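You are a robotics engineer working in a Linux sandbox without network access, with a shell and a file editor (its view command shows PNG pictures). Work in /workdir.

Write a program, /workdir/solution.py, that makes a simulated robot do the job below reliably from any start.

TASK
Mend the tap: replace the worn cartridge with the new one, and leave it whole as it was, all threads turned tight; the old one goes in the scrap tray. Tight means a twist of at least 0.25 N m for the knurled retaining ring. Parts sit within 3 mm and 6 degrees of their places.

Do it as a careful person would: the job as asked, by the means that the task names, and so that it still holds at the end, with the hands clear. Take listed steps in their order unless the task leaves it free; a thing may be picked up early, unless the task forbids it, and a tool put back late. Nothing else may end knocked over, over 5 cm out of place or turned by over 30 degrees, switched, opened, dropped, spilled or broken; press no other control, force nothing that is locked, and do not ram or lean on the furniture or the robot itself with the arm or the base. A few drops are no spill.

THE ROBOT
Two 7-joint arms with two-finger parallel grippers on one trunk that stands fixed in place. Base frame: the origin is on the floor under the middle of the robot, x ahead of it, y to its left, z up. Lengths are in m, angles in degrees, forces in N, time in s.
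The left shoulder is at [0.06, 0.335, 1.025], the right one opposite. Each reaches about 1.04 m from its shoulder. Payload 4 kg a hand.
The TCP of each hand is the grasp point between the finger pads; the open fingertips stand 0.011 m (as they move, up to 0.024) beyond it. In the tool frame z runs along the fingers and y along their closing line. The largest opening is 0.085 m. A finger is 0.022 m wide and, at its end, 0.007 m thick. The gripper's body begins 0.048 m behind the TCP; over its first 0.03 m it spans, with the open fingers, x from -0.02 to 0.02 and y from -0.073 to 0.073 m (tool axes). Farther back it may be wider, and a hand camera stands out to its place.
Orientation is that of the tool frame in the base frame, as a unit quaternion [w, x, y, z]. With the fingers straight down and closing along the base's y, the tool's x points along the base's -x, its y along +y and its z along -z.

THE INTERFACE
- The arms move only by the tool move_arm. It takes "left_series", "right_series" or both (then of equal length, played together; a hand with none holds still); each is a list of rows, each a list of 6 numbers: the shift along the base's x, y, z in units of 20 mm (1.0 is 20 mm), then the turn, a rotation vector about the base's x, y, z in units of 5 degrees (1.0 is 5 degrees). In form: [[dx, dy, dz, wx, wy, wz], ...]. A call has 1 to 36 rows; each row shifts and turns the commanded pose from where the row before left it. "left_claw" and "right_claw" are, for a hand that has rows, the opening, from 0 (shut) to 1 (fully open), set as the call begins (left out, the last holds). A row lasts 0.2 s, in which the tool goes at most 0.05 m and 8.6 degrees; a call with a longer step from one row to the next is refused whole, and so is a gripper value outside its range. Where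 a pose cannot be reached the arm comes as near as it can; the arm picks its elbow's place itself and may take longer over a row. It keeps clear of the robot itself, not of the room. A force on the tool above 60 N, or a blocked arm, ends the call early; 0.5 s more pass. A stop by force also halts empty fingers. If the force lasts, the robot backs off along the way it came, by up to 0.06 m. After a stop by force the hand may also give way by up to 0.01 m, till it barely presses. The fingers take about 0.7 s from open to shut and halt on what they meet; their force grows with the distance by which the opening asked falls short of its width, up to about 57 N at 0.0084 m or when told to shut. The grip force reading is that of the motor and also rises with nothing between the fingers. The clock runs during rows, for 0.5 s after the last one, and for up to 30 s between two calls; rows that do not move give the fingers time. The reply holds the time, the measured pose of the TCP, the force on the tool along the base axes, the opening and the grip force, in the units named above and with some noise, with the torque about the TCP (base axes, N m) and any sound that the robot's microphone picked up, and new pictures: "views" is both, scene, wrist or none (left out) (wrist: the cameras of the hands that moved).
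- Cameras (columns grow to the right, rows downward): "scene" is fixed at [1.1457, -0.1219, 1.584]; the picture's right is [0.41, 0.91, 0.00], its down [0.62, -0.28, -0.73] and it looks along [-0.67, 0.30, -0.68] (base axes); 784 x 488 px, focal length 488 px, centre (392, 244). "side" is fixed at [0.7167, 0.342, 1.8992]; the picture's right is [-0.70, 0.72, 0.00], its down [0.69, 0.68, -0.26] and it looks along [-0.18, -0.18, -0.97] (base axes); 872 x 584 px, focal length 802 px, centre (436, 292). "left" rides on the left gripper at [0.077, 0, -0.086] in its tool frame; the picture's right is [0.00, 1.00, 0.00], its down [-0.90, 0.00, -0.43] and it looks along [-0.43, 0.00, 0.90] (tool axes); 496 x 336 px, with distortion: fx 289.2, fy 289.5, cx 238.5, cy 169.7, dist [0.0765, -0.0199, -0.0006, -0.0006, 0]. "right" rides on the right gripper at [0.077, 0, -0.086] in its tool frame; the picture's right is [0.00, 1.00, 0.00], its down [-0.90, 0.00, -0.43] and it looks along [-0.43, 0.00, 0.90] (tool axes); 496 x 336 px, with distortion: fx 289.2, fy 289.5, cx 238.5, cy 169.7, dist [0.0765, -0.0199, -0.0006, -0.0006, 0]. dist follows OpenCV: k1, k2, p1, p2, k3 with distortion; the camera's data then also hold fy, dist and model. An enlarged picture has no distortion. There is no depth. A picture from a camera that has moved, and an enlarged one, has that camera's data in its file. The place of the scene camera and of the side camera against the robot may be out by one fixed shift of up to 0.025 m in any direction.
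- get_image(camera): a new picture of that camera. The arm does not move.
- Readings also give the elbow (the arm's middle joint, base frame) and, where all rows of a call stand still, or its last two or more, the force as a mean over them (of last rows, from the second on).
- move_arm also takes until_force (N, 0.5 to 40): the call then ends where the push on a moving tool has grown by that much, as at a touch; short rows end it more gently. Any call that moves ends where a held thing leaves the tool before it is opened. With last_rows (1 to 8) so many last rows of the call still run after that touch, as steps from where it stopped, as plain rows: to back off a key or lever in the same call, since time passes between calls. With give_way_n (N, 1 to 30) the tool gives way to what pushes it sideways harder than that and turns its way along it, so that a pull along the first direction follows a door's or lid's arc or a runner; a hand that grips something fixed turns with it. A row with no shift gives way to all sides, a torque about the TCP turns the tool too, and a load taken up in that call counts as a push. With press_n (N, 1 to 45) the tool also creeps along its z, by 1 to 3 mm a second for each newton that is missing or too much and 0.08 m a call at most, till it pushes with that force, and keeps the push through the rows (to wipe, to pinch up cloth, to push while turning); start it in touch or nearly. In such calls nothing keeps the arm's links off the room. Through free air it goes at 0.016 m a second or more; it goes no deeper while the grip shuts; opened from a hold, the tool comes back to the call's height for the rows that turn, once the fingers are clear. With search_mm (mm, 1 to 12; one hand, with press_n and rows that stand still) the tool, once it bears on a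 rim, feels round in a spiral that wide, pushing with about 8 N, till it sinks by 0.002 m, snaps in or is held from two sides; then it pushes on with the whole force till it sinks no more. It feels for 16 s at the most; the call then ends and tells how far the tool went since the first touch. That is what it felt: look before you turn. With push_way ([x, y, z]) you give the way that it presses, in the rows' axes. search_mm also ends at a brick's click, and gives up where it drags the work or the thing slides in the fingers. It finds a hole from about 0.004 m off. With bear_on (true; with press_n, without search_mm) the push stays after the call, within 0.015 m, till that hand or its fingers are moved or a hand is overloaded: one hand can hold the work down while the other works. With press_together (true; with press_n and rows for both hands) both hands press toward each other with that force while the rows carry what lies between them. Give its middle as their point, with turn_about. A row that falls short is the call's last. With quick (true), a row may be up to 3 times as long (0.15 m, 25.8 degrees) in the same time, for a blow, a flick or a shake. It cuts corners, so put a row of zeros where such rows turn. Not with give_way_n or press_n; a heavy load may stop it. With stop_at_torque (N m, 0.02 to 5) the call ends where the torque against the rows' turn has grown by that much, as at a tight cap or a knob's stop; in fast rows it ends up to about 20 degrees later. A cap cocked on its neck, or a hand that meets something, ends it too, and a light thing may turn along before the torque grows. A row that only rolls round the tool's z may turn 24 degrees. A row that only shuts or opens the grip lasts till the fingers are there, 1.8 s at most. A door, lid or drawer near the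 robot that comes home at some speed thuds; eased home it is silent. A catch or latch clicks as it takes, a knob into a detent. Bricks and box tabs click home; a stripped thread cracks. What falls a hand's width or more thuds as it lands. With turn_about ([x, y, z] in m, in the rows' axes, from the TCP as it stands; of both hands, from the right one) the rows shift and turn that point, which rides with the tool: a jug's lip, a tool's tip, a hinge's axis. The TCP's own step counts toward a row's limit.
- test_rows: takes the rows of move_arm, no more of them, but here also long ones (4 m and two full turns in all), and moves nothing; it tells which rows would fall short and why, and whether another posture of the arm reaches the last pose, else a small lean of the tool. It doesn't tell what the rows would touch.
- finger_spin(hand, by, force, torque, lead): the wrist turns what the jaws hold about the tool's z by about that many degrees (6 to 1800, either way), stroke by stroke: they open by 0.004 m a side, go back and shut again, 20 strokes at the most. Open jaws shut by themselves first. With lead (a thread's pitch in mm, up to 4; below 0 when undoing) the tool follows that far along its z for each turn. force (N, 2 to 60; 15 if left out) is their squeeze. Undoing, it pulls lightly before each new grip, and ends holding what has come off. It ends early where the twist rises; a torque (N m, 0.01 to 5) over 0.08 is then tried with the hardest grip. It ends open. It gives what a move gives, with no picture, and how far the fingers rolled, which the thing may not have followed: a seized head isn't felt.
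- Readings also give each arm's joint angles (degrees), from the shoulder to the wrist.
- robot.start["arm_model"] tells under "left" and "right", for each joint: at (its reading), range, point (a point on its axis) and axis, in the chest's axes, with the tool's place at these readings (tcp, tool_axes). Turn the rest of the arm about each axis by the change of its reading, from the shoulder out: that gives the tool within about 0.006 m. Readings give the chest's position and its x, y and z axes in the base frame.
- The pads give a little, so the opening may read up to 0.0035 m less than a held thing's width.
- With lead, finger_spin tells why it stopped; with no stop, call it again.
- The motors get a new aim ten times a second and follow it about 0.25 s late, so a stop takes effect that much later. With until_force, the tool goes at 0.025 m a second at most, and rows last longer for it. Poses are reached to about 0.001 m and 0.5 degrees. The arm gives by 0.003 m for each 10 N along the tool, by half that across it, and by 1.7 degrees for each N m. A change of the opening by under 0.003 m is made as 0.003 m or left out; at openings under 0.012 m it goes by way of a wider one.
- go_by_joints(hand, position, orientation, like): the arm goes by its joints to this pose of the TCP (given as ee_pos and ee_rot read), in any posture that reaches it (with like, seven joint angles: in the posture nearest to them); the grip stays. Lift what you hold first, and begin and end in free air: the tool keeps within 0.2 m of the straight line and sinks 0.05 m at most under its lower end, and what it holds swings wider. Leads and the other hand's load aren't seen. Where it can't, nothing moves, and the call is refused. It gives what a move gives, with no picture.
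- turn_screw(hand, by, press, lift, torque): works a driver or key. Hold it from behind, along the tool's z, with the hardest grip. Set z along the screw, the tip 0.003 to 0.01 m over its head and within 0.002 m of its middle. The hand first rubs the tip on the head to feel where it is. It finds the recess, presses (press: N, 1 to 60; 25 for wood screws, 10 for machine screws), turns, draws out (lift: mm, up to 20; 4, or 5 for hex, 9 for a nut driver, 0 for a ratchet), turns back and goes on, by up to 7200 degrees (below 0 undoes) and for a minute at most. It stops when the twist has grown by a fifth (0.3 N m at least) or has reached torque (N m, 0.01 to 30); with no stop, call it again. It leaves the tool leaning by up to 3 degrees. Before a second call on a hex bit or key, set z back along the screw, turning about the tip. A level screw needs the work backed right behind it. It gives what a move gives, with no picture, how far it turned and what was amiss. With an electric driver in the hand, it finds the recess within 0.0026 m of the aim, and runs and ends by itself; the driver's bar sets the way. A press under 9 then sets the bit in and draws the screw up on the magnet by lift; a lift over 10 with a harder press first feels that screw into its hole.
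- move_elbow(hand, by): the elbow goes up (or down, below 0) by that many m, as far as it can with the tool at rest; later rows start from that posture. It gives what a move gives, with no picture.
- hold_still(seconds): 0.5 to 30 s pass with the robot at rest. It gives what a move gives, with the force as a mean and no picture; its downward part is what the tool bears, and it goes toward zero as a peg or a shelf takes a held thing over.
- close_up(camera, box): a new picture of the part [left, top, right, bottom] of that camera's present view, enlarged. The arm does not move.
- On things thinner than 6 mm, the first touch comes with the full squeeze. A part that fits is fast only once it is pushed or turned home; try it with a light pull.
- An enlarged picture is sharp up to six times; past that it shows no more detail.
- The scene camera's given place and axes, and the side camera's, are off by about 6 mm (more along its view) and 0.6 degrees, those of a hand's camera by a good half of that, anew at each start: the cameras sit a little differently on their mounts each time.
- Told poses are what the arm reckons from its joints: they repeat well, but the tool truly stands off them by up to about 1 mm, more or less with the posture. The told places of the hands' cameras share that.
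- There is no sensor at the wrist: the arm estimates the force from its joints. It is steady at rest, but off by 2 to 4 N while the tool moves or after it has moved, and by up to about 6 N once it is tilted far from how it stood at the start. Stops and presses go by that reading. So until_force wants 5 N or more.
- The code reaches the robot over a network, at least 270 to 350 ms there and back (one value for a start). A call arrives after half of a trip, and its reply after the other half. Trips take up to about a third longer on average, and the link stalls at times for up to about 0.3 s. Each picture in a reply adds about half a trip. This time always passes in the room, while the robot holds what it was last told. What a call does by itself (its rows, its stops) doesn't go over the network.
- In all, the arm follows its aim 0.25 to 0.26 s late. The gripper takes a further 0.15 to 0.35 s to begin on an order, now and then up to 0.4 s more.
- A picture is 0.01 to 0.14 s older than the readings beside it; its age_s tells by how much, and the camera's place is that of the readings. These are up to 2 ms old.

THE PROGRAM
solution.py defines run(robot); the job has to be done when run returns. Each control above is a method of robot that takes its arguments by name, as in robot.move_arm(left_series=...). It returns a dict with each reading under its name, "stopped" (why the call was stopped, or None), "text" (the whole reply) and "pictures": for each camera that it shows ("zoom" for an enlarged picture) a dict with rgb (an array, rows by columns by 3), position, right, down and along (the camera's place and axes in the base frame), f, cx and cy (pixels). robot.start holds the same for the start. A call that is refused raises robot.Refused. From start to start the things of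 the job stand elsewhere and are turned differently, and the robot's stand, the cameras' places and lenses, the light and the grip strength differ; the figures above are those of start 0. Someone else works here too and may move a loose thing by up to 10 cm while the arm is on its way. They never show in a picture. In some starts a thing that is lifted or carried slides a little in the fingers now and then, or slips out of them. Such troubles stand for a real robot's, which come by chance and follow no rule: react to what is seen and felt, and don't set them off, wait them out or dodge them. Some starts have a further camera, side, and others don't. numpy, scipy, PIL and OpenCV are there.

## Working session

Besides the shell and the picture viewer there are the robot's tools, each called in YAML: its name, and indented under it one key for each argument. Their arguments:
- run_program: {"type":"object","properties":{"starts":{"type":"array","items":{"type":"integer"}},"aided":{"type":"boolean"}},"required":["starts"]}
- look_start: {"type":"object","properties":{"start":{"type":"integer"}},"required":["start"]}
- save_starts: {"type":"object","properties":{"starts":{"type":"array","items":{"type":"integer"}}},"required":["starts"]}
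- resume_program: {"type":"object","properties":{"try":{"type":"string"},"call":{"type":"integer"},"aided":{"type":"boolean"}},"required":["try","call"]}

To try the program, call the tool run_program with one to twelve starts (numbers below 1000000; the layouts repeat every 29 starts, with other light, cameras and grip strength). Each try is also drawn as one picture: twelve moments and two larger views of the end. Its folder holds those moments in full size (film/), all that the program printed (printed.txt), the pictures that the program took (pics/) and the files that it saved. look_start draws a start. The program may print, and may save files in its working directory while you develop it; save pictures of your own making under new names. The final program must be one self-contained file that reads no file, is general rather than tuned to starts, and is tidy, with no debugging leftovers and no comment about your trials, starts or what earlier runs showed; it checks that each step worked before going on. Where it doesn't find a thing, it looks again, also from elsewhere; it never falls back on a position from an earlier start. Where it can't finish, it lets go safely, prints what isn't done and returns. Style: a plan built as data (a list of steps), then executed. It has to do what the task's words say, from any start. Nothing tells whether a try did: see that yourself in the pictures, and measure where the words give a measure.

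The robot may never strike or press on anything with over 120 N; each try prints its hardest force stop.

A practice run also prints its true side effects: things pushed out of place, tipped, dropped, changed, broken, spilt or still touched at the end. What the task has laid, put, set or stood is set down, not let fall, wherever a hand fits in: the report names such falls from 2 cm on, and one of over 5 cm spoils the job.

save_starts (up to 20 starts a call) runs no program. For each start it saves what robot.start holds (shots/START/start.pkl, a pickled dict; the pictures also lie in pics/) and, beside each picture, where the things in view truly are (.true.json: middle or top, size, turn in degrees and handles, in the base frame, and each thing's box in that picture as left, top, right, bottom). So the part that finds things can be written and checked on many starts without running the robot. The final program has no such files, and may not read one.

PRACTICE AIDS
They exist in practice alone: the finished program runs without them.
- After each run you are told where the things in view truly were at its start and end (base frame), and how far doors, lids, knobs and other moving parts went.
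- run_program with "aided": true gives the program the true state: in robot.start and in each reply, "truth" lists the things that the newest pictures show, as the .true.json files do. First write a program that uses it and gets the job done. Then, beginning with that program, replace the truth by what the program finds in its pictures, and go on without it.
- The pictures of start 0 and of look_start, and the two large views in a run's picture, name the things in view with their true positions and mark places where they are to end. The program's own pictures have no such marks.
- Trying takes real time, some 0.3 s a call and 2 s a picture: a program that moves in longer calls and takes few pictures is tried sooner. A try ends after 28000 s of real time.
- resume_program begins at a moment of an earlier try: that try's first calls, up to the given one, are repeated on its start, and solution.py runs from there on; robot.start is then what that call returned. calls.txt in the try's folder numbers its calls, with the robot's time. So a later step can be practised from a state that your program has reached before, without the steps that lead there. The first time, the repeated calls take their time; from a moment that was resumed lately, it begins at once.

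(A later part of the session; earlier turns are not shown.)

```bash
        alone = np.min([norm((points - spot(pose))[:, :2], axis=1) for pose in others], 0)
        costs = (self.crowding(tools, part) + lack(room, 0.045) + 5 * lack(room, 0.012)
                 + 0.3 * lack(alone, 0.13) + 3 * lack(alone, 0.075) + 0.15 * lack(0.6, reach)
                 + 0.03 * norm(points - spot(self.tap), axis=1) + 0.00005 * np.abs(twists))
        for index in np.argsort(costs)[:400]:
            if self.reaches(tools[index]) and (not left or self.can_turn_up(part, poses[index], left)):
                return poses[index]
        raise Trouble("there is no room within reach")

    def can_turn_up(self, part, pose, left):
        """Whether a part that lies at a pose, so many quarter turns from upright, can be turned further."""
        try:
            return setting_lean(leant(*self.choose_grasp(part, pose)).T @ pose[:3, :3])[1] < left
        except Trouble:
            return False

    def put_on_bench(self):
        for _ in range(3):
            pose = self.choose_place()
            self.carry(self.tool_for(pose))
            room = self.ground.room(self.held.middle(pose))
            self.ground.add(self.arm.look(), self.rods())
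            if self.ground.room(self.held.middle(pose)) > min(room - 0.008, 0.045):
                break
        self.set_down(pose)

    def recover(self, trouble):
        """Get into a state from which a step can begin again: with the hand empty and high."""
        arm, part = self.arm, self.held
        if arm is None:
            return
        arm.aim = arm.pose
        if part is not None and (isinstance(trouble, Slip) or arm.opening < part.width - 0.008):
            self.held = None
            if apart(arm.pose @ self.in_hand, self.poses[part]) > 0.03:
                self.poses[part] = arm.pose @ self.in_hand
        if self.held is not None:
            self.put_on_bench()
            return
        arm.play([STILL] * 4, max(arm.opening + 0.012, 0.07))
        if arm.pose[2, 3] < self.bench + 0.06:
            arm.move(backed_off(arm.aim, 0.04), pace=0.012)
        self.rise()


# ---------------------------------------------------------------- the steps

def find_tap(job):
    """Pick out the tap from afar, then make sure of it from above with the nearer hand."""
    def nearer(pose):
        return min(job.arms, key=lambda arm: norm(spot(pose) - arm.linkage.shoulder))

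    def hover_over(pose):
        if job.arm not in (None, nearer(pose)):
            job.arm.rest()
        job.arm = nearer(pose)
        job.arm.swing_to(job.facing(spot(pose), job.outward(pose), 0.31))

    for arm in job.arms:
        arm.rest()
    views = [View(job.robot.get_image(camera="scene")["pictures"]["scene"])] + [arm.look() for arm in job.arms]
    views += [View(picture) for name, picture in job.robot.start["pictures"].items() if name == "side"]
    guesses = ranked([match_tap(view, np.array([0.55, 0, job.bench]), 0.5) for view in views], len(views))
    guesses += [upright([0.52, y, job.bench]) for y in (0.12, -0.12, 0.4, -0.4)]
    for index, guess in enumerate(guesses):
        reach = norm((spot(guess) - nearer(guess).linkage.shoulder)[:2])
        if not 0.35 < reach < 0.75 or any(apart(guess, other) < 0.05 for other in guesses[:index]):
            continue
        hover_over(guess)
        view = job.arm.look()
        pose, share = refine([view], TAP, match_tap(view, spot(guess), 0.25)[1], np.array([0.01, 0.01, 0.01, 0, 0, 3]),
                             (0.008, 0.005, 0.003, 0.002))
        if share > 0.6:
            if nearer(pose) is not job.arm:
                hover_over(pose)
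            job.tap, job.bench = pose, pose[2, 3]
            return
    raise Trouble("the tap is not to be seen")


def measure_tap(job):
    """Look at the tap from all round: that gives its axis, the bench's height and how the camera truly sits."""
    top, middle = point_of(job.tap, 0.1), job.outward(job.tap)
    views = [job.look_at(top, middle + twist, height, lean) for twist, height, lean in
             ((-120, 0.28, 12), (-85, 0.22, -14), (0, 0.25, 0), (85, 0.22, 14), (120, 0.28, -12))]
    play = np.array([0.005, 0.005, 0.005, 0, 0, 2])
    pose, _ = refine(views, TAP, job.tap, play, (0.009, 0.006, 0.004, 0.002), MOUNT_PLAY)
    pose, share = refine(views, WHOLE_TAP, pose, play + [0, 0, 0, 0.1, 0.1, 0], (0.002, 0.001, 0.001), MOUNT_PLAY)
    if share < 0.7:
        job.arm.mount[:] = 0
        job.track_tap(views[-1])
        raise Trouble("the views of the tap do not agree")
    job.tap, job.bench = pose, pose[2, 3]
    job.poses = {part: job.on_tap(part.seat) for part in (HANDLE, RING, WORN)}
    job.ground = Ground(pose, views)
    for view in views:
        job.ground.add(view, job.rods())


def find_loose_things(job):
    """Find the new cartridge and the scrap tray, and map the bare bench on the way."""
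    for view in job.looks_round(spot(job.tap), widths=(0.24,)):
        if job.tray is None:
            job.tray = next(iter(tray_patches(view, spot(job.tap), 0.48)), None)
        if NEW not in job.poses:
            any(job.find(view, NEW, guess, 0.024) for guess in blue_patches(view, spot(job.tap), 0.48))
        job.ground.add(view, job.rods())
    if job.tray is None or NEW not in job.poses:
        raise Trouble("the new cartridge and the scrap tray are not both to be seen")


def put_aside(job, part):
    if job.is_on_tap(job.poses[part]):
        job.take(part)
        job.put_on_bench()
    job.locate(part, yaw_and_lean(job.arm.pose)[0])
    if job.is_on_tap(job.poses[part]):
        raise Trouble(f"the {part.name} is still on the tap")


def scrap(job, part):
    job.take(part)
    job.find_tray()
    job.set_down(upright(point_of(job.tray, TRAY_FLOOR), job.outward(job.tray)))
    view = job.find_tray()
    points, rgb, known = view.from_above(point_of(job.tray, 0.015), 0.07, 0.002)
    floor = inside(carried(inverse(job.tray), points), widened(TRAY, -0.012))
    if (floor & known & ~is_red(rgb)).sum() * 0.002 ** 2 < 0.0006:
        raise Trouble(f"the {part.name} is not in the tray")


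def line_up(job, part, yaw):
    """Hang the held part straight over its seat, by how it is seen to lie in the fingers."""
    arm = job.arm
    job.carry(job.tool_for(job.on_tap(part.free, yaw)))
    for _ in range(3):
        arm.move(job.tool_for(job.on_tap(part.free, yaw)))
        view, expected = arm.look(), arm.pose @ job.in_hand
        if not job.track_tap(view):
            raise Trouble("the tap is not to be seen")
        close = arm.enlarge(view, part.middle(expected), 0.05 if part is HANDLE else 0.04)
        pose, share = held_pose(view, close, part, expected)
        if share > 0.55:
            job.in_hand = inverse(arm.pose) @ pose
        if share <= 0.55 or tilt_of(pose) < 3:
            arm.move(job.tool_for(job.on_tap(part.free, yaw)))
            return
    raise Trouble(f"the {part.name} does not hang straight")


def set_on(job, part):
    """Carry a part to the tap, and lower it into place by touch."""
    arm, yaw = job.arm, None if part is HANDLE else job.outward(job.tap)
    job.take(part)
    line_up(job, part, yaw)
    seated = job.tool_for(job.on_tap(part.seat, yaw))

    def is_high():
        return arm.pose[2, 3] > seated[2, 3] + part.proud

    for _ in range(2):
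        if is_high():
            arm.feel_to(raised(seated, -0.004))
    if is_high():
        arm.play([STILL] * 2, press_n=10, search_mm=5, push_way=[0, 0, -1])
    if is_high():
        raise Trouble(f"the {part.name} does not go down into its place")
    job.let_go(job.on_tap(part.seat, yaw))
    if job.inspect(part) > part.proud:
        raise Trouble(f"the {part.name} stands too high")
    if part is HANDLE and abs(wrap(yaw_of(job.poses[part]) - yaw_of(job.tap))) > 4:
        raise Trouble("the lever does not point along the spout")


def straddle_ring(job, height, twist):
    """Bring the open fingers round the ring, at a height over its seat and a twist of the wrist."""
    tool = grasp_pose(RING, job.on_tap(RING.seat + height), job.outward(job.tap) + twist, 0)
    if job.arm.pose[2, 3] > tool[2, 3] + 0.05:
        job.travel(job.overhead(tool), RING.width + 0.016)
        job.arm.move(raised(tool, 0.05))
        if job.arm.feel_to(tool, 0.005) and job.arm.feel_to(tool):
            raise Trouble("the fingers met something on their way to the ring")
    job.arm.move(tool, RING.width + 0.016)


def screw_down(job):
    """Start the ring on its thread under a light push, and spin it down to its seat."""
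    arm, height = job.arm, job.inspect(RING)
    for _ in range(4):
        straddle_ring(job, height, 90)
        if height > 0.0025:
            job.shut_on(RING)
            arm.shift(yaw=-160, rows=14, press_n=8)
            arm.grip(RING.width + 0.016)
            straddle_ring(job, height - 0.0005, 70)
        for _ in range(3):
            if arm.spin(by=1200, force=30, lead=1000 * PITCH, torque=0.3):
                break
        height = job.inspect(RING)
        if height < 0.0025:
            return
    raise Trouble("the ring does not run down its thread")


def tighten(job):
    """Turn the ring on in small steps. The arm gives under the twist, and its springing back measures that."""
    arm, strain = job.arm, 0.5 * GIVE
    for _ in range(8):
        straddle_ring(job, 0, 70)
        job.shut_on(RING)
        for _ in range(40):
            arm.shift(yaw=-1)
            if turn_between(arm.aim[:3, :3], arm.pose[:3, :3])[2] > strain:
                strain += 0.1 * GIVE
                break
        strained = arm.pose
        arm.grip(RING.width + 0.016)
        twist = turn_between(arm.pose[:3, :3], strained[:3, :3])[2] / GIVE
        if twist > TIGHT:
            break
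    else:
        raise Trouble("the ring does not come tight")
    if job.inspect(RING) > 0.0025:
        raise Trouble("the ring is tight, but not down on its seat")
    print(f"the ring holds a twist of {twist:.2f} N m")


def press_home(job):
    """Press on the handle's top with shut fingers till it snaps onto the stem."""
    arm = job.arm
    job.inspect(HANDLE)
    top = frame(point_of(job.tap, HANDLE.seat + 0.034 + fingertips(0)), attitude(job.outward(job.tap)))
    job.travel(job.overhead(top), 0)
    arm.move(raised(top, 0.012))
    arm.feel_to(raised(top, -0.004))
    for force in (20, 35, 45, 45):
        arm.play([STILL] * 5, press_n=force)
    job.rise()
    if job.inspect(HANDLE) > 0.002 or arm.sounds[-1:] != ["snap"]:
        raise Trouble("the handle has not snapped home")


def stand_clear(job):
    job.travel(job.facing(spot(job.tap), job.outward(job.tap), 0.33), FULL_OPENING)
    job.arm.rest()


PLAN = [
    ("find the tap", find_tap),
    ("measure the tap", measure_tap),
    ("find the new cartridge and the scrap tray", find_loose_things),
    ("pull the handle off", put_aside, HANDLE),
    ("unscrew the ring", put_aside, RING),
    ("put the worn cartridge in the scrap tray", scrap, WORN),
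    ("put the new cartridge in", set_on, NEW),
    ("set the ring on", set_on, RING),
    ("screw the ring down", screw_down),
    ("tighten the ring", tighten),
    ("set the handle on", set_on, HANDLE),
    ("press the handle home", press_home),
    ("take the hands clear", stand_clear),
]
TRIES = 6


def attempt(job, action, *details):
    """Do an action; give the trouble that it met, or None."""
    try:
        action(job, *details)
    except (Trouble, job.robot.Refused) as trouble:
        return trouble
    return None


def run(robot):
    job = Job(robot)
    for index, (name, action, *details) in enumerate(PLAN):
        for _ in range(TRIES):
            trouble = attempt(job, action, *details)
            if trouble is None:
                print(f"done: {name}")
                break
            for _ in range(3):
                print(f"{name}: {trouble}")
                trouble = attempt(job, Job.recover, trouble)
                if trouble is None:
                    break
        else:
            if job.ground is not None:
                attempt(job, stand_clear)
            print("not done: " + "; ".join(step[0] for step in PLAN[index:]))
            return
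E
cat > dev/log2.py <<'E'
_NM={'handle':'mixer handle','ring':'knurled retaining ring','worn cartridge':'worn cartridge','new cartridge':'new cartridge'}
_CEN={'handle':(0.021,0,0.017),'ring':(0,0,0.0098),'worn cartridge':(0,0,0.035),'new cartridge':(0,0,0.035)}
def _cmp(part,pose):
    if pose is None: return 'None'
    t=_TRUE.get(_NM[part.name]); s='%s tilt %.1f'%(np.round(spot(pose),4).tolist(),tilt_of(pose))
    if t: s+=' err %s true tilt %d'%(np.round((carried(pose,[_CEN[part.name]])[0]-t['centre'])*1000,1).tolist(),t['tilt'])+(' yaw err %.1f'%wrap(yaw_of(pose)-t['yaw']-180) if part is HANDLE else '')
    return s
_print=print
def print(*a):
    say(*a)
    if not str(a[0]).startswith('done'): _print(*a)
def _wrap(o,n,f):
    g=getattr(o,n) if o else globals()[n]
    def w(*a,**k):
        r=g(*a,**k); f(r,*a,**k); return r
    setattr(o,n,w) if o else globals().__setitem__(n,w)
_M=[]; _C=[]
_wrap(None,'merit',lambda r,*a:_M.append(round(float(r[0]),2)))
def _ms():
    o=str(_M[-1:]); _M.clear(); return o
_wrap(Job,'find',lambda r,j,v,part,*a:say('pin ' if v.picture.get('dist') is None else 'find',part.name,_ms(),_cmp(part,j.poses[part] if r else None),('over seat %.1f'%(1000*j.over_seat(part,j.poses[part])) if r and j.is_on_tap(j.poses[part]) else '')))
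_wrap(Job,'confirm',lambda r,j,vs,part,g:_C.append((len(vs),round(float(r[0]),2),int(tilt_of(r[1])),np.round(part.middle(r[1]),3).tolist())))
_loc=Job.locate
def _locate(j,part,*a):
    _C.clear(); t=_tm.time()
    try: return _loc(j,part,*a)
    finally:
        if _C:
            n=_C[-1][0]; out=[]
            for c in sorted([c for c in _C if c[0]==n],key=lambda c:-c[1]):
                if not any(abs(c[2]-o[2])<30 and norm(np.subtract(c[3],o[3]))<0.01 for o in out): out.append(c)
            say('search',part.name,'views',n,'%.0fs'%(_tm.time()-t),_cmp(part,j.poses[part]),[o[1:] for o in out[:3]])
Job.locate=_locate
_wrap(None,'held_pose',lambda r,v,c,part,e:say('held',part.name,'q %.2f'%r[1],_cmp(part,r[0]),'vs expected',np.round((spot(r[0])-spot(e))@v.tool[:3,:3]*1000,1).tolist()))
_wrap(Job,'track_tap',lambda r,j,*a:say('tap',r,np.round(spot(j.on_tap(0.11)),4).tolist(),round(yaw_of(j.tap),1)))
_wrap(Job,'choose_grasp',lambda r,j,part,pose:pose is j.poses[part] and not j.is_on_tap(pose) and say('choice',part.name,'twist %.0f lean %d'%(wrap(r[0]-j.outward(pose)),r[1]),'crowd %.3f'%j.crowding(grasp_pose(part,pose,*r)[None],part)[0]))
_NP=[0]
def _pl(r,j):
    m=j.held.middle(r); _NP[0]+=1
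    say('place',j.held.name,np.round(carried(inverse(j.tap),[m])[0],3).tolist(),'tilt %.0f reach %.2f room %.3f crowd %.3f'%(tilt_of(r),norm((m-j.arm.linkage.shoulder)[:2]),j.ground.room(m),j.crowding(j.tool_for(r)[None],j.held)[0]))
    b=j.ground.distance>0
    im=np.dstack([b*120,np.clip(j.ground.distance*2500,0,255),b*120]).astype(np.uint8); px=lambda p:tuple(int(x) for x in ((p-j.ground.points[0,0])/j.ground.STEP)[1::-1])
    cv2.circle(im,px(m),12,(0,0,255)); cv2.polylines(im,[np.array([px(spot(j.arm.aim)),px(j.ground.bend(spot(j.arm.aim),np.r_[m[:2],j.arm.aim[2,3]])),px(m)])],False,(255,0,0)); cv2.imwrite('my_ground_%d.png'%_NP[0],im)
_wrap(Job,'choose_place',_pl)
_at=attempt
def attempt(job,action,*d):
    _TAG[0]=action.__name__+(' '+d[0].name if d and isinstance(d[0],Part) else '')
    if job.ground is not None:
        _ST[job.robot.n]=_pk.loads(_pk.dumps(dict(mount=job.arm.mount,tap=job.tap,tray=job.tray,poses={p.name:x for p,x in job.poses.items()},arm=job.arm.name,step=_TAG[0],sounds=job.arm.sounds,ground=dict(vars(job.ground),points=None,distance=job.ground.distance.astype('f2'),votes=job.ground.votes.astype('f2')))))
        _pk.dump(_ST,open('states.pkl','wb')); _pk.dump(_ST[job.robot.n],open('state.pkl','wb'))
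    say('STEP',_TAG[0],'after call',job.robot.n); r=_at(job,action,*d)
    if action.__name__=='measure_tap':
        t=_TRUE.get('knurled retaining ring'); say('mount',np.round(job.arm.mount*[1e3,1e3,1e3,1,1,1],2).tolist(),'tap',np.round(spot(job.on_tap(0.112)),4).tolist(),'tilt %.2f'%tilt_of(job.tap),t and t['centre'])
    return r
_ST={}
E
dev/mk.sh
```

```text
unused local corners in rectangle
unused local pose in errors
unused local yaws in guesses_at
unused local pad in held_pose
unused local slides in held_pose
unused local play in held_pose
unused local yaw in go
unused local shares in bend
unused local way in crowding
unused local middle in confirm
unused local tap in confirm
unused local top in measure_tap
unused local middle in measure_tap
unused globals ['run']
unused methods []
long lines [956, 1159]
```

```bash
cd /workdir; ls; ls dev; wc -l dev/*.py; cat dev/mk.sh; cat dev/p1.py; cat dev/p2.py
```

```text
dev
pics
runs
shots
solution.py
start0
a1.py
a2.py
e1.py
e2.py
e3.py
e4.py
e5.py
e6.py
kin.py
ld.py
lib.py
lib2.py
log.py
log2.py
m.py
mk.sh
old
p1.py
p2.py
p3.py
p4.py
tr.sh
undef.py
x1.py
   121 dev/a1.py
   144 dev/a2.py
    14 dev/e1.py
    19 dev/e2.py
    18 dev/e3.py
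    17 dev/e4.py
    13 dev/e5.py
    21 dev/e6.py
    49 dev/kin.py
    17 dev/ld.py
    71 dev/lib.py
   125 dev/lib2.py
    42 dev/log.py
    55 dev/log2.py
    15 dev/m.py
   122 dev/p1.py
   391 dev/p2.py
   188 dev/p3.py
   753 dev/p4.py
    18 dev/undef.py
    49 dev/x1.py
  2262 total
#!/bin/sh
cd /workdir
if [ "$1" = final ]; then cat dev/p1.py dev/p2.py dev/p3.py dev/p4.py > solution.py
else cat dev/p1.py dev/p2.py dev/p3.py dev/p4.py $1 dev/log.py dev/log2.py > solution.py; fi
python -c "import solution"; cat dev/p1.py dev/p2.py dev/p3.py dev/p4.py > /tmp/final.py; python dev/undef.py /tmp/final.py
"""Mend the tap: strip it, scrap the worn cartridge, fit the new one and build it up again.

The arm nearer to the tap does the work, guided by its hand camera. Things are placed by fitting
their known outlines to the edges in its pictures, and every fit or set-down is ended by touch.
Lengths are in m, angles in degrees, and poses are 4 x 4 matrices in the base frame.
"""
import functools
import itertools
import re
from dataclasses import dataclass, replace

import cv2
import numpy as np
from scipy.optimize import least_squares
from scipy.spatial.transform import Rotation


class Trouble(Exception):
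    """A step did not work; it may be tried again."""


class Slip(Trouble):
    """The held part has left the fingers."""


# ---------------------------------------------------------------- geometry

UP = np.array([0.0, 0.0, 1.0])
FINGERS_DOWN = np.diag([-1.0, 1.0, -1.0])
norm, inverse = np.linalg.norm, np.linalg.inv


def wrap(angle):
    return (angle + 180) % 360 - 180


def heading(angle):
    angle = np.radians(angle)
    return np.stack([np.cos(angle), np.sin(angle), 0 * angle], -1)


def bearing(vector):
    return np.degrees(np.arctan2(vector[..., 1], vector[..., 0]))


def turn(vector):
    return Rotation.from_rotvec(vector, degrees=True).as_matrix()


def turn_between(start, end):
    return Rotation.from_matrix(end @ start.T).as_rotvec(degrees=True)


def frame(position=(0, 0, 0), axes=np.eye(3)):
    position, axes = np.asarray(position, float), np.asarray(axes, float)
    pose = np.zeros(np.broadcast_shapes(position.shape[:-1], axes.shape[:-2]) + (4, 4))
    pose[..., :3, :3], pose[..., :3, 3], pose[..., 3, 3] = axes, position, 1
    return pose


def upright(position, yaw=0.0):
    return frame(position, turn(np.multiply.outer(yaw, UP)))


def nudged(pose, change):
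    """The pose, shifted and turned along its own axes by six numbers."""
    return pose @ frame(change[..., :3], turn(change[..., 3:]))


def shifted(pose, change):
    """The pose, shifted and turned along the base's axes by six numbers."""
    return frame(spot(pose) + change[..., :3], turn(change[..., 3:]) @ pose[:3, :3])


def raised(pose, height):
    return frame(height * UP) @ pose


def spot(pose):
    return pose[:3, 3].copy()


def yaw_of(pose):
    return bearing(pose[:3, 0])


def tilt_of(pose):
    return np.degrees(np.arccos(np.clip(pose[2, 2], -1, 1)))


def is_standing(pose):
    return tilt_of(pose) < 45


def apart(pose, other):
    return norm(spot(pose)[:2] - spot(other)[:2])


def carried(pose, points):
    return np.asarray(points) @ np.swapaxes(pose[..., :3, :3], -1, -2) + pose[..., None, :3, 3]


def point_of(pose, height):
    """The point at a height on a pose's own axis."""
    return spot(pose) + height * pose[:3, 2]


def grid(*ranges):
    return np.stack(np.meshgrid(*ranges, indexing="ij"), -1).reshape(-1, len(ranges)).astype(float)


def span(half, step):
    return np.arange(-round(half / step), round(half / step) + 1) * step


def widened(box, margin):
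    return np.add(box, [-margin, margin, -margin, margin])


def inside(points, box):
    x, y = points[..., 0], points[..., 1]
    return (x > box[0]) & (x < box[1]) & (y > box[2]) & (y < box[3])


# ---------------------------------------------------------------- shapes

class Shape:
    """The edges that a thing shows, in its own frame: z is its axis, the origin is at its foot.

    rims are level circles (radius, height, y of the middle), walls are cylinders (radius, from, to),
    lines are straight edges (start, end, sign), brighter to their left with sign 1, darker with -1,
    either with 0. rods (start, end, radius) only take up room and hide what lies behind them.
    """

    GAP = 0.002

    def __init__(self, rims=(), walls=(), lines=(), rods=()):
        self.rims, self.walls, self.lines = list(rims), list(walls), list(lines)
        self.rods = list(rods) + [(low * UP, high * UP, radius) for radius, low, high in walls]
        rows = [np.zeros((0, 7))] + [self.line(*line) for line in lines]
        for radius, height, y in rims:
            angles = np.linspace(0, 360, max(12, int(6.3 * radius / self.GAP)), endpoint=False)
            rows.append(np.c_[radius * heading(angles) + [0, y, height], heading(angles + 90), 0 * angles])
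        self.edges = np.concatenate(rows)
        self.points = self.edges[:, :3]

    def line(self, start, end, sign):
        along = np.subtract(end, start)
        count = max(2, int(norm(along) / self.GAP))
        points = start + np.outer(np.arange(0.5, count) / count, along)
        return np.c_[points, np.tile([*along / norm(along), sign], (count, 1))]

    def outline(self, eye):
        """Points, tangents and signs of the edges that are in sight from eye."""
        rows = [self.edges]
        for radius, low, high in self.walls:
            if norm(eye[:2]) > 2 * radius:
                aside = np.degrees(np.arccos(radius / norm(eye[:2])))
                for foot in radius * heading(bearing(eye) + aside), radius * heading(bearing(eye) - aside):
                    rows.append(self.line(foot + low * UP, foot + high * UP, 0))
        rows = np.concatenate(rows)
        rows = rows[~self.hides(rows[:, :3], eye)]
        return rows[:, :3], rows[:, 3:6], rows[:, 6]

    def hides(self, points, eye):
        hidden = np.zeros(len(points), bool)
        for start, end, radius in self.rods:
            length = norm(np.subtract(end, start))
            axis = np.subtract(end, start) / length
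            offset, ray = points - start, eye - points
            level, rise = offset @ axis, ray @ axis + 1e-9
            enter, leave = np.sort(np.clip([-level / rise, (length - level) / rise], 0, 1), 0)
            offset, ray = offset - np.outer(level, axis), ray - np.outer(rise, axis)
            nearest = np.clip(-(offset * ray).sum(1) / ((ray * ray).sum(1) + 1e-12), enter, leave)
            hidden |= (leave - enter > 1e-3) & (norm(offset + nearest[:, None] * ray, axis=1) < radius - 3e-4)
        return hidden


def rectangle(box, height, sign):
    left, right, low, high = box
    corners = np.array([[left, low, height], [right, low, height], [right, high, height], [left, high, height]])
    return [(corners[k - 1], corners[k], sign) for k in range(4)]


@dataclass(frozen=True, eq=False)
class Part:
    """A part of the tap. Heights on the tap are those of the part's foot over the bench."""
    name: str
    shape: Shape
    width: float  # between the fingers
    tips: float  # how high over its foot the fingertips take it when it stands
    seat: float  # on the tap, when home
    proud: float  # how much higher it may rest when it is only set on
    free: float  # on the tap, where it hangs clear of all that is under it
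    falls: tuple  # roll and pitch of each way in which it can lie when it has fallen over
    waist: float  # where along its axis the pads take it then
    floor: float  # and how far the fingertips stay over what it lies on

    def sunk(self):
        """Its shape on the tap, whose body hides what is down in the bore."""
        body = (-self.seat * UP, (BORE_TOP - self.seat) * UP, 0.021)
        return Shape(self.shape.rims, self.shape.walls, self.shape.lines, self.shape.rods + [body])

    def middle(self, pose):
        return carried(pose, self.shape.points).mean(-2)

    def lowest(self, pose):
        return min(pose[2, 3], carried(pose, self.shape.points)[:, 2].min())

    def resting(self, axes):
        """The pose with these axes in which it rests on the origin."""
        pose = frame(axes=axes)
        return frame(-np.r_[self.middle(pose)[:2], self.lowest(pose)], axes)


HUB_RIMS = [(0.0161, 0.034, 0), (0.0201, 0.0299, 0), (0.0026, 0.0341, -0.004), (0.0026, 0.0341, 0.004)]
LEVER_EDGES = [((0.021, side * y, z), (0.059, side * y, z), 0) for side in (-1, 1)
               for y, z in ((0.0058, 0.032), (0.0075, 0.029), (0.0058, 0.024))]
LEVER_EDGES += [((0.061, -0.005, z), (0.061, 0.005, z), 0) for z in (0.024, 0.032)]
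HANDLE = Part("handle", Shape(HUB_RIMS + [(0.0202, 0, 0)], [(0.0201, 0, 0.0299)], LEVER_EDGES,
                              [((0.017, y, 0.028), (0.06, y, 0.028), 0.004) for y in (-0.0035, 0.0035)]),
              width=0.0392, tips=0.004, seat=0.124, proud=0.004, free=0.159,
              falls=((90, 11), (-90, 11), (180, 0)), waist=0.008, floor=0.014)
RING = Part("ring", Shape([(0.0251, 0.0195, 0), (0.0127, 0.0195, 0), (0.0254, 0, 0), (0.0228, 0, 0)],
                          [(0.0253, 0, 0.018)]),
            width=0.0495, tips=0.0025, seat=0.102, proud=0.007, free=0.159,
            falls=((90, 0), (180, 0)), waist=0.013, floor=0.0025)
WORN = Part("worn cartridge", Shape([(0.0175, z, 0) for z in (0.003, 0.007, 0.035)]
                                    + [(0.0121, z, 0) for z in (0.043, 0.048, 0.0522)] + [(0.0034, 0.0705, 0)],
                                    [(0.0175, 0, 0.035), (0.0121, 0.035, 0.0522), (0.0046, 0.053, 0.069)]),
            width=0.024, tips=0.040, seat=0.078, proud=0.004, free=0.130,
            falls=((90, 0),), waist=0.049, floor=0.0025)
NEW = replace(WORN, name="new cartridge")
PITCH, BORE_TOP = 0.0015, 0.112

# The tap's x axis is its spout; it stands on a dark plate that bears a white label.
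PLATE, LABEL, PLATE_TOP = (-0.0855, 0.0855, -0.0553, 0.0855), (-0.0757, 0.0757, 0.0321, 0.0809), 0.012
TAP_RODS = [((0, 0, 0), (0, 0, 0.122), 0.026), ((0.02, 0, 0.075), (0.187, 0, 0.113), 0.014)]
TAP = Shape(lines=rectangle(LABEL, PLATE_TOP, 1) + rectangle(PLATE, 0.0095, -1),
            rods=TAP_RODS + [((0, 0, 0.1), (0, 0, 0.154), 0.02), ((0.02, 0, 0.151), (0.064, 0, 0.151), 0.01)])
WHOLE_TAP = Shape(rims=[(radius, HANDLE.seat + height, y) for radius, height, y in HUB_RIMS],
                  lines=TAP.lines, rods=TAP.rods)
TRAY, TRAY_FLOOR = (-0.06, 0.06, -0.05, 0.05), 0.004


# ---------------------------------------------------------------- pictures

class View:
    """A picture with its camera. mount is the live correction of a hand camera's told pose."""

    def __init__(self, picture, mount=np.zeros(6), tool=None, opening=0.0):
        self.picture, self.mount, self.tool = picture, mount, tool
        self.rgb = picture["rgb"].astype(np.float32)
        self.told = frame(picture["position"], np.column_stack([picture[k] for k in ("right", "down", "along")]))
        self.smooth = cv2.GaussianBlur(np.sqrt(self.rgb + 4) * 16, (0, 0), 0.8)
        self.clear = np.ones(self.rgb.shape[:2], np.float32)
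        if tool is not None:
            for side, block in itertools.product((-1, 1), finger_blocks(opening)):
                corners = self.project(carried(tool, grid(*block) * [1, side, 1]))
                cv2.fillConvexPoly(self.clear, cv2.convexHull(corners.round().astype(np.int32)), 0)

    @property
    def pose(self):
        return nudged(self.told, self.mount)

    def shows(self, points):
        return sample(self.clear, self.project(np.atleast_2d(points))) > 0.99

    def grain(self):
        """The direction of the edge at each pixel, as a vector of twice its angle, short where it is faint."""
        soft = cv2.GaussianBlur(self.smooth, (0, 0), 0.7)
        across, down = (cv2.Sobel(soft, cv2.CV_32F, *order) / 8 for order in ((1, 0), (0, 1)))
        xx, yy, xy = (across * across).mean(2), (down * down).mean(2), (across * down).mean(2)
        return np.dstack([xx - yy, 2 * xy]) * (self.clear / (xx + yy + 12))[..., None]

    def project(self, points):
        pose, lens = self.pose, self.picture
        x, y, depth = np.moveaxis((points - pose[:3, 3]) @ pose[:3, :3], -1, 0)
        x, y = x / np.maximum(depth, 0.005), y / np.maximum(depth, 0.005)
        if lens.get("dist") is not None:
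            k1, k2, p1, p2, k3 = lens["dist"]
            r2 = np.minimum(x * x + y * y, 2.0)
            gain = 1 + r2 * (k1 + r2 * (k2 + r2 * k3))
            x, y = (x * gain + 2 * p1 * x * y + p2 * (r2 + 2 * x * x),
                    y * gain + 2 * p2 * x * y + p1 * (r2 + 2 * y * y))
        return np.stack([lens["f"] * x + lens["cx"], lens.get("fy", lens["f"]) * y + lens["cy"]], -1) - 0.5

    def scale(self, point):
        """Pixels to the metre at a point."""
        return self.picture["f"] / max((point - spot(self.pose)) @ self.pose[:3, 2], 0.02)

    def normals(self, points, tangents):
        """The pixels of edge points and their unit normals, toward the edges' left as seen from above."""
        pixels = self.project(points)
        along = self.project(points + 1e-4 * tangents) - pixels
        return pixels, along[..., ::-1] * [1, -1] / (norm(along, axis=-1, keepdims=True) + 1e-12)

    def from_above(self, centre, half, step):
        """The picture laid onto the level square about centre: its points, colours and where it is known."""
        side = span(half, step)
        points = (centre + grid(side, side, [0])).reshape(len(side), len(side), 3)
        return points, sample(self.rgb, self.project(points)), self.shows(points)


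def fingertips(opening):
    """How far the fingertips stand beyond the TCP."""
    return 0.0243 - 1.85 * opening ** 2


def finger_blocks(opening):
    """The x, y and z ranges, in tool axes, of the boxes that one finger and its knuckle fill."""
    inner = opening / 2
    return [((-0.012, 0.012), (inner, inner + 0.010), (-0.03, fingertips(opening) + 0.001)),
            ((-0.016, 0.016), (inner + 0.006, inner + 0.02), (-0.04, fingertips(opening) - 0.028)),
            ((-0.020, 0.020), (inner + 0.006, 0.075), (-0.05, -0.03))]


def sample(image, pixels):
    """The image at these pixels; zero outside it."""
    shape = pixels.shape[:-1] + image.shape[2:]
    if not pixels.size:
        return np.zeros(shape, np.float32)
    flat = pixels.reshape(-1, pixels.shape[-2], 2).astype(np.float32)
    return cv2.remap(image, flat, None, cv2.INTER_LINEAR).reshape(shape)


def seen_outline(view, shape, pose):
    return shape.outline(spot(inverse(pose) @ view.pose))


def find_edges(view, shape, pose, reach):
    """For each outline point in sight: the point, the edge found within reach of it, its normal and weight."""
    points, tangents, signs = seen_outline(view, shape, pose)
    pixels, normals = view.normals(carried(pose, points), tangents @ pose[:3, :3].T)
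    reach = max(reach * view.scale(spot(pose)), 2.0)
    steps = span(reach + 1, 0.5)
    probes = pixels[:, None] + steps[:, None] * normals[:, None]
    sideways = normals[:, None, ::-1] * [1, -1]
    profile = sum(sample(view.smooth, probes + k * sideways) for k in (-1, 0, 1)) / 3
    slope = np.gradient(profile, 0.5, axis=1)
    strength = np.where(signs[:, None] == 0, norm(slope, axis=2) / 1.73, signs[:, None] * slope.mean(2))
    before, middle, after = strength[:, :-2], strength[:, 1:-1], strength[:, 2:]
    peaks = (middle > before) & (middle >= after) & (middle > 1.5)
    worth = peaks * np.sqrt(np.abs(middle)) * np.exp(-(steps[1:-1] / reach) ** 2)
    rows, best = np.arange(len(points)), worth.argmax(1)
    before, middle, after = before[rows, best], middle[rows, best], after[rows, best]
    shift = steps[1:-1][best] + 0.25 * (after - before) / np.maximum(2 * middle - before - after, 1e-6)
    found = worth[rows, best] > 0
    weight = found * np.abs(middle) / (np.abs(middle) + 4)
    keep = sample(view.clear, probes[:, np.abs(steps) <= 2]).min(1) > 0.99
    return points[keep], (pixels + (found * shift)[:, None] * normals)[keep], normals[keep], weight[keep]


def misses(view, pose, edges):
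    points, pixels, normals, _ = edges
    return ((view.project(carried(pose, points)) - pixels) * normals).sum(1)


def refine(views, shape, start, play, reaches=(0.003, 0.002, 0.001, 0.001), mount_play=None):
    """Fit a pose to the edges, and give it with the share of the outline that lies on one.

    play says how far the pose may be out, along and about the base's axes. With mount_play the
    correction of the camera's mount is fitted too.
    """
    mount = views[0].mount
    values = np.zeros(6) if mount_play is None else np.r_[np.zeros(6), mount / mount_play]

    def apply(values):
        if mount_play is not None:
            mount[:] = values[6:] * mount_play
        return shifted(start, values[:6] * play)

    def errors(values):
        pose = apply(values)
        gaps = np.concatenate([misses(view, pose, found) for view, found in zip(views, edges)])
        return np.r_[weights * gaps / np.sqrt(1 + np.abs(gaps) / slack + (gaps / slack) ** 2 / 4), values]

    for reach in reaches:
        edges = [find_edges(view, shape, apply(values), reach) for view in views]
        weights = np.concatenate([found[3] for found in edges]) * 2
        slack = max(0.5, reach * views[0].scale(spot(start)) / 2)
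        values = least_squares(errors, values, max_nfev=8).x
    pose = apply(values)
    on_edge = np.concatenate([
        (found[3] > 0) & (np.abs(misses(view, pose, found)) < 0.6 + view.scale(spot(pose)) / 8000)
        for view, found in zip(views, edges)])
    return pose, on_edge.sum() / max(len(on_edge), 40)


def agreement(view, pixels, normals):
    """How well outlines, given by their pixels and normals, run along the edges in the picture: -1 to 1."""
    x, y = np.moveaxis(normals, -1, 0)
    along = (sample(view.grain, pixels) * np.stack([x * x - y * y, 2 * x * y], -1)).sum((-2, -1))
    return along / np.maximum(sample(view.clear, pixels).sum(-1), 0.8 * pixels.shape[-2])


def best_of(view, shape, poses):
    """Of poses that lie close together, the one whose outline runs best along the edges, with its score."""
    points, tangents, _ = seen_outline(view, shape, poses[len(poses) // 2])
    scores = agreement(view, *view.normals(carried(poses, points), tangents @ np.swapaxes(poses[:, :3, :3], 1, 2)))
    return scores.max(), poses[scores.argmax()]


def slide(view, shape, pose, half, step=0.002):
    """Slide a pose, level, by up to half to where its outline fits best, and give it with its score."""
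    points, tangents, _ = seen_outline(view, shape, pose)
    points, shifts = carried(pose, points[::2]), grid(span(half, step), span(half, step), [0])
    pixels, normals = view.normals(points, tangents[::2] @ pose[:3, :3].T)
    moves = view.project(points.mean(0) + shifts) - view.project(points.mean(0))
    scores = agreement(view, pixels.astype(np.float32) + moves[:, None].astype(np.float32), normals.astype(np.float32))
    return scores.max(), frame(shifts[scores.argmax()]) @ pose


def merit(views, shape, start, play, reaches=(0.002, 0.001, 0.001)):
    """Fit a pose, and rate it by both the place and the direction of the edges."""
    pose, share = refine(views, shape, start, np.array(play), reaches)
    return (share + np.mean([best_of(view, shape, pose[None])[0] for view in views])) / 2, pose


def ranked(fits, count):
    """The poses of the best fits."""
    return [pose for _, pose in sorted(fits, key=lambda fit: -fit[0])[:count]]


def match_tap(view, centre, half, step=0.003):
    """The score and the pose at which plate and label fit best, on the bench within half of centre."""
    margin = round(0.125 / step)
    points, rgb, known = view.from_above(centre + PLATE_TOP * UP, half + margin * step, step)
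    level = cv2.GaussianBlur(np.log(rgb[..., 0] + 10), (0, 0), 0.9)
    slope = np.dstack(np.gradient(level)) * cv2.erode(known.astype(np.float32), np.ones((5, 5)))[..., None]
    slope /= norm(slope, axis=2, keepdims=True) + 0.05
    edges, tangents, signs = Shape(lines=TAP.lines).outline(UP)
    best = -1.0, upright(centre)
    for yaw in range(0, 360, 5):
        template = np.zeros((2 * margin + 1, 2 * margin + 1, 2), np.float32)
        cells = np.round(edges @ turn(yaw * UP).T / step).astype(int) + margin
        np.add.at(template, (cells[:, 0], cells[:, 1]), (signs[:, None] * tangents @ turn((yaw + 90) * UP).T)[:, :2])
        scores = cv2.matchTemplate(slope, template, cv2.TM_CCORR) / len(edges)
        row, column = np.unravel_index(scores.argmax(), scores.shape)
        if scores.max() > best[0]:
            best = float(scores.max()), upright(points[row + margin, column + margin] - PLATE_TOP * UP, yaw)
    return best


def is_red(rgb):
    return rgb[..., 0] > 1.7 * rgb[..., 1:].max(-1) + 8


def is_blue(rgb):
    return rgb[..., 2] > np.maximum(1.5 * rgb[..., 0], 1.2 * rgb[..., 1]) + 6


def patches(view, colour, centre, half, shorter, longer, step=0.002):
    """Poses of the patches of a colour, level with centre, whose sides lie within the given ranges."""
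    points, rgb, known = view.from_above(centre, half, step)
    mask = cv2.morphologyEx((colour(rgb) & known).astype(np.uint8), cv2.MORPH_CLOSE, np.ones((4, 4)))
    mask = cv2.morphologyEx(mask, cv2.MORPH_OPEN, np.ones((5, 5)))
    found = []
    for contour in cv2.findContours(mask, cv2.RETR_EXTERNAL, cv2.CHAIN_APPROX_SIMPLE)[0]:
        corners = points[0, 0] + step * np.c_[cv2.boxPoints(cv2.minAreaRect(contour))[:, ::-1], np.zeros(4)]
        short, long = sorted([corners[1] - corners[0], corners[2] - corners[1]], key=norm)
        if (shorter[0] < norm(short) < shorter[1] and longer[0] < norm(long) < longer[1]
                and cv2.contourArea(contour) * step ** 2 > 0.55 * norm(short) * norm(long)):
            found.append(upright(corners.mean(0), bearing(long)))
    return sorted(found, key=lambda pose: norm(spot(pose) - centre))


def tray_patches(view, ground, half):
    found = patches(view, is_red, ground + 0.02 * UP, half, (0.088, 0.135), (0.108, 0.16))
    return [raised(pose, -0.02) for pose in found]


def blue_patches(view, ground, half):
    found = patches(view, is_blue, ground + 0.028 * UP, half, (0.02, 0.05), (0.025, 0.1))
    return [raised(pose, -0.028) for pose in found]


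def colour_fits(view, part, pose):
    """The new cartridge is blue, and no other part is."""
    points = carried(pose, 0.015 * heading(np.arange(0, 360, 15)) + 0.034 * UP)
    pixels = view.project(points[view.shows(points)])
    return len(pixels) > 4 and (is_blue(sample(view.rgb, pixels)).mean() > 0.35) == (part is NEW)


def guesses_at(view, part, centres):
    """The likeliest poses of a part that rests in any of its ways near one of centres."""
    for roll, pitch in ((0, 0), *part.falls):
        pose = part.resting(turn([0, pitch, 0]) @ turn([roll, 0, 0]))
        yaws = range(0, 360, 8) if part is HANDLE or roll == 90 else [0]
        fits = [max((slide(view, part.shape, upright(centre, yaw) @ pose, 0.026) for yaw in yaws),
                    key=lambda fit: fit[0]) for centre in centres]
        yield from ranked(fits, 2)


def guesses_over(view, part, seat):
    """The likeliest poses of a part that is caught on the tap, higher than its seat or askew."""
    poses = shifted(seat, grid([0], [0], np.arange(0, 0.04, 0.004), span(20, 10), span(20, 10), [0]))
    for pose in ranked([slide(view, part.sunk, pose, 0.008, 0.001) for pose in poses], 3):
        yield best_of(view, part.sunk, pose @ upright(0 * UP, span(180, 3)))[1] if part is HANDLE else pose


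def held_pose(view, close, part, expected):
    """The pose of a held part, which may have slid down and swung between the pads."""
    pad = view.tool @ frame((fingertips(part.width) - 0.007) * UP)
    slides = grid(span(0.005, 0.001), [0], span(0.007, 0.001) + 0.004, [0], [0], [0])
    guesses = [best_of(view, part.shape, nudged(pad, slides + [0, 0, 0, 0, swing, 0]) @ inverse(pad) @ expected)
               for swing in span(21, 3)]
    play = np.array([0.001, 0.001, 0.001, 1.5, 1.5, 1.5])
    fits = [refine([close], part.shape, start, play, (0.0015, 0.001, 0.0005, 0.0005))
            for start in [expected] + ranked(guesses, 3)]
    return max(fits, key=lambda fit: fit[1] - 3 * norm(spot(fit[0]) - spot(expected)))
```

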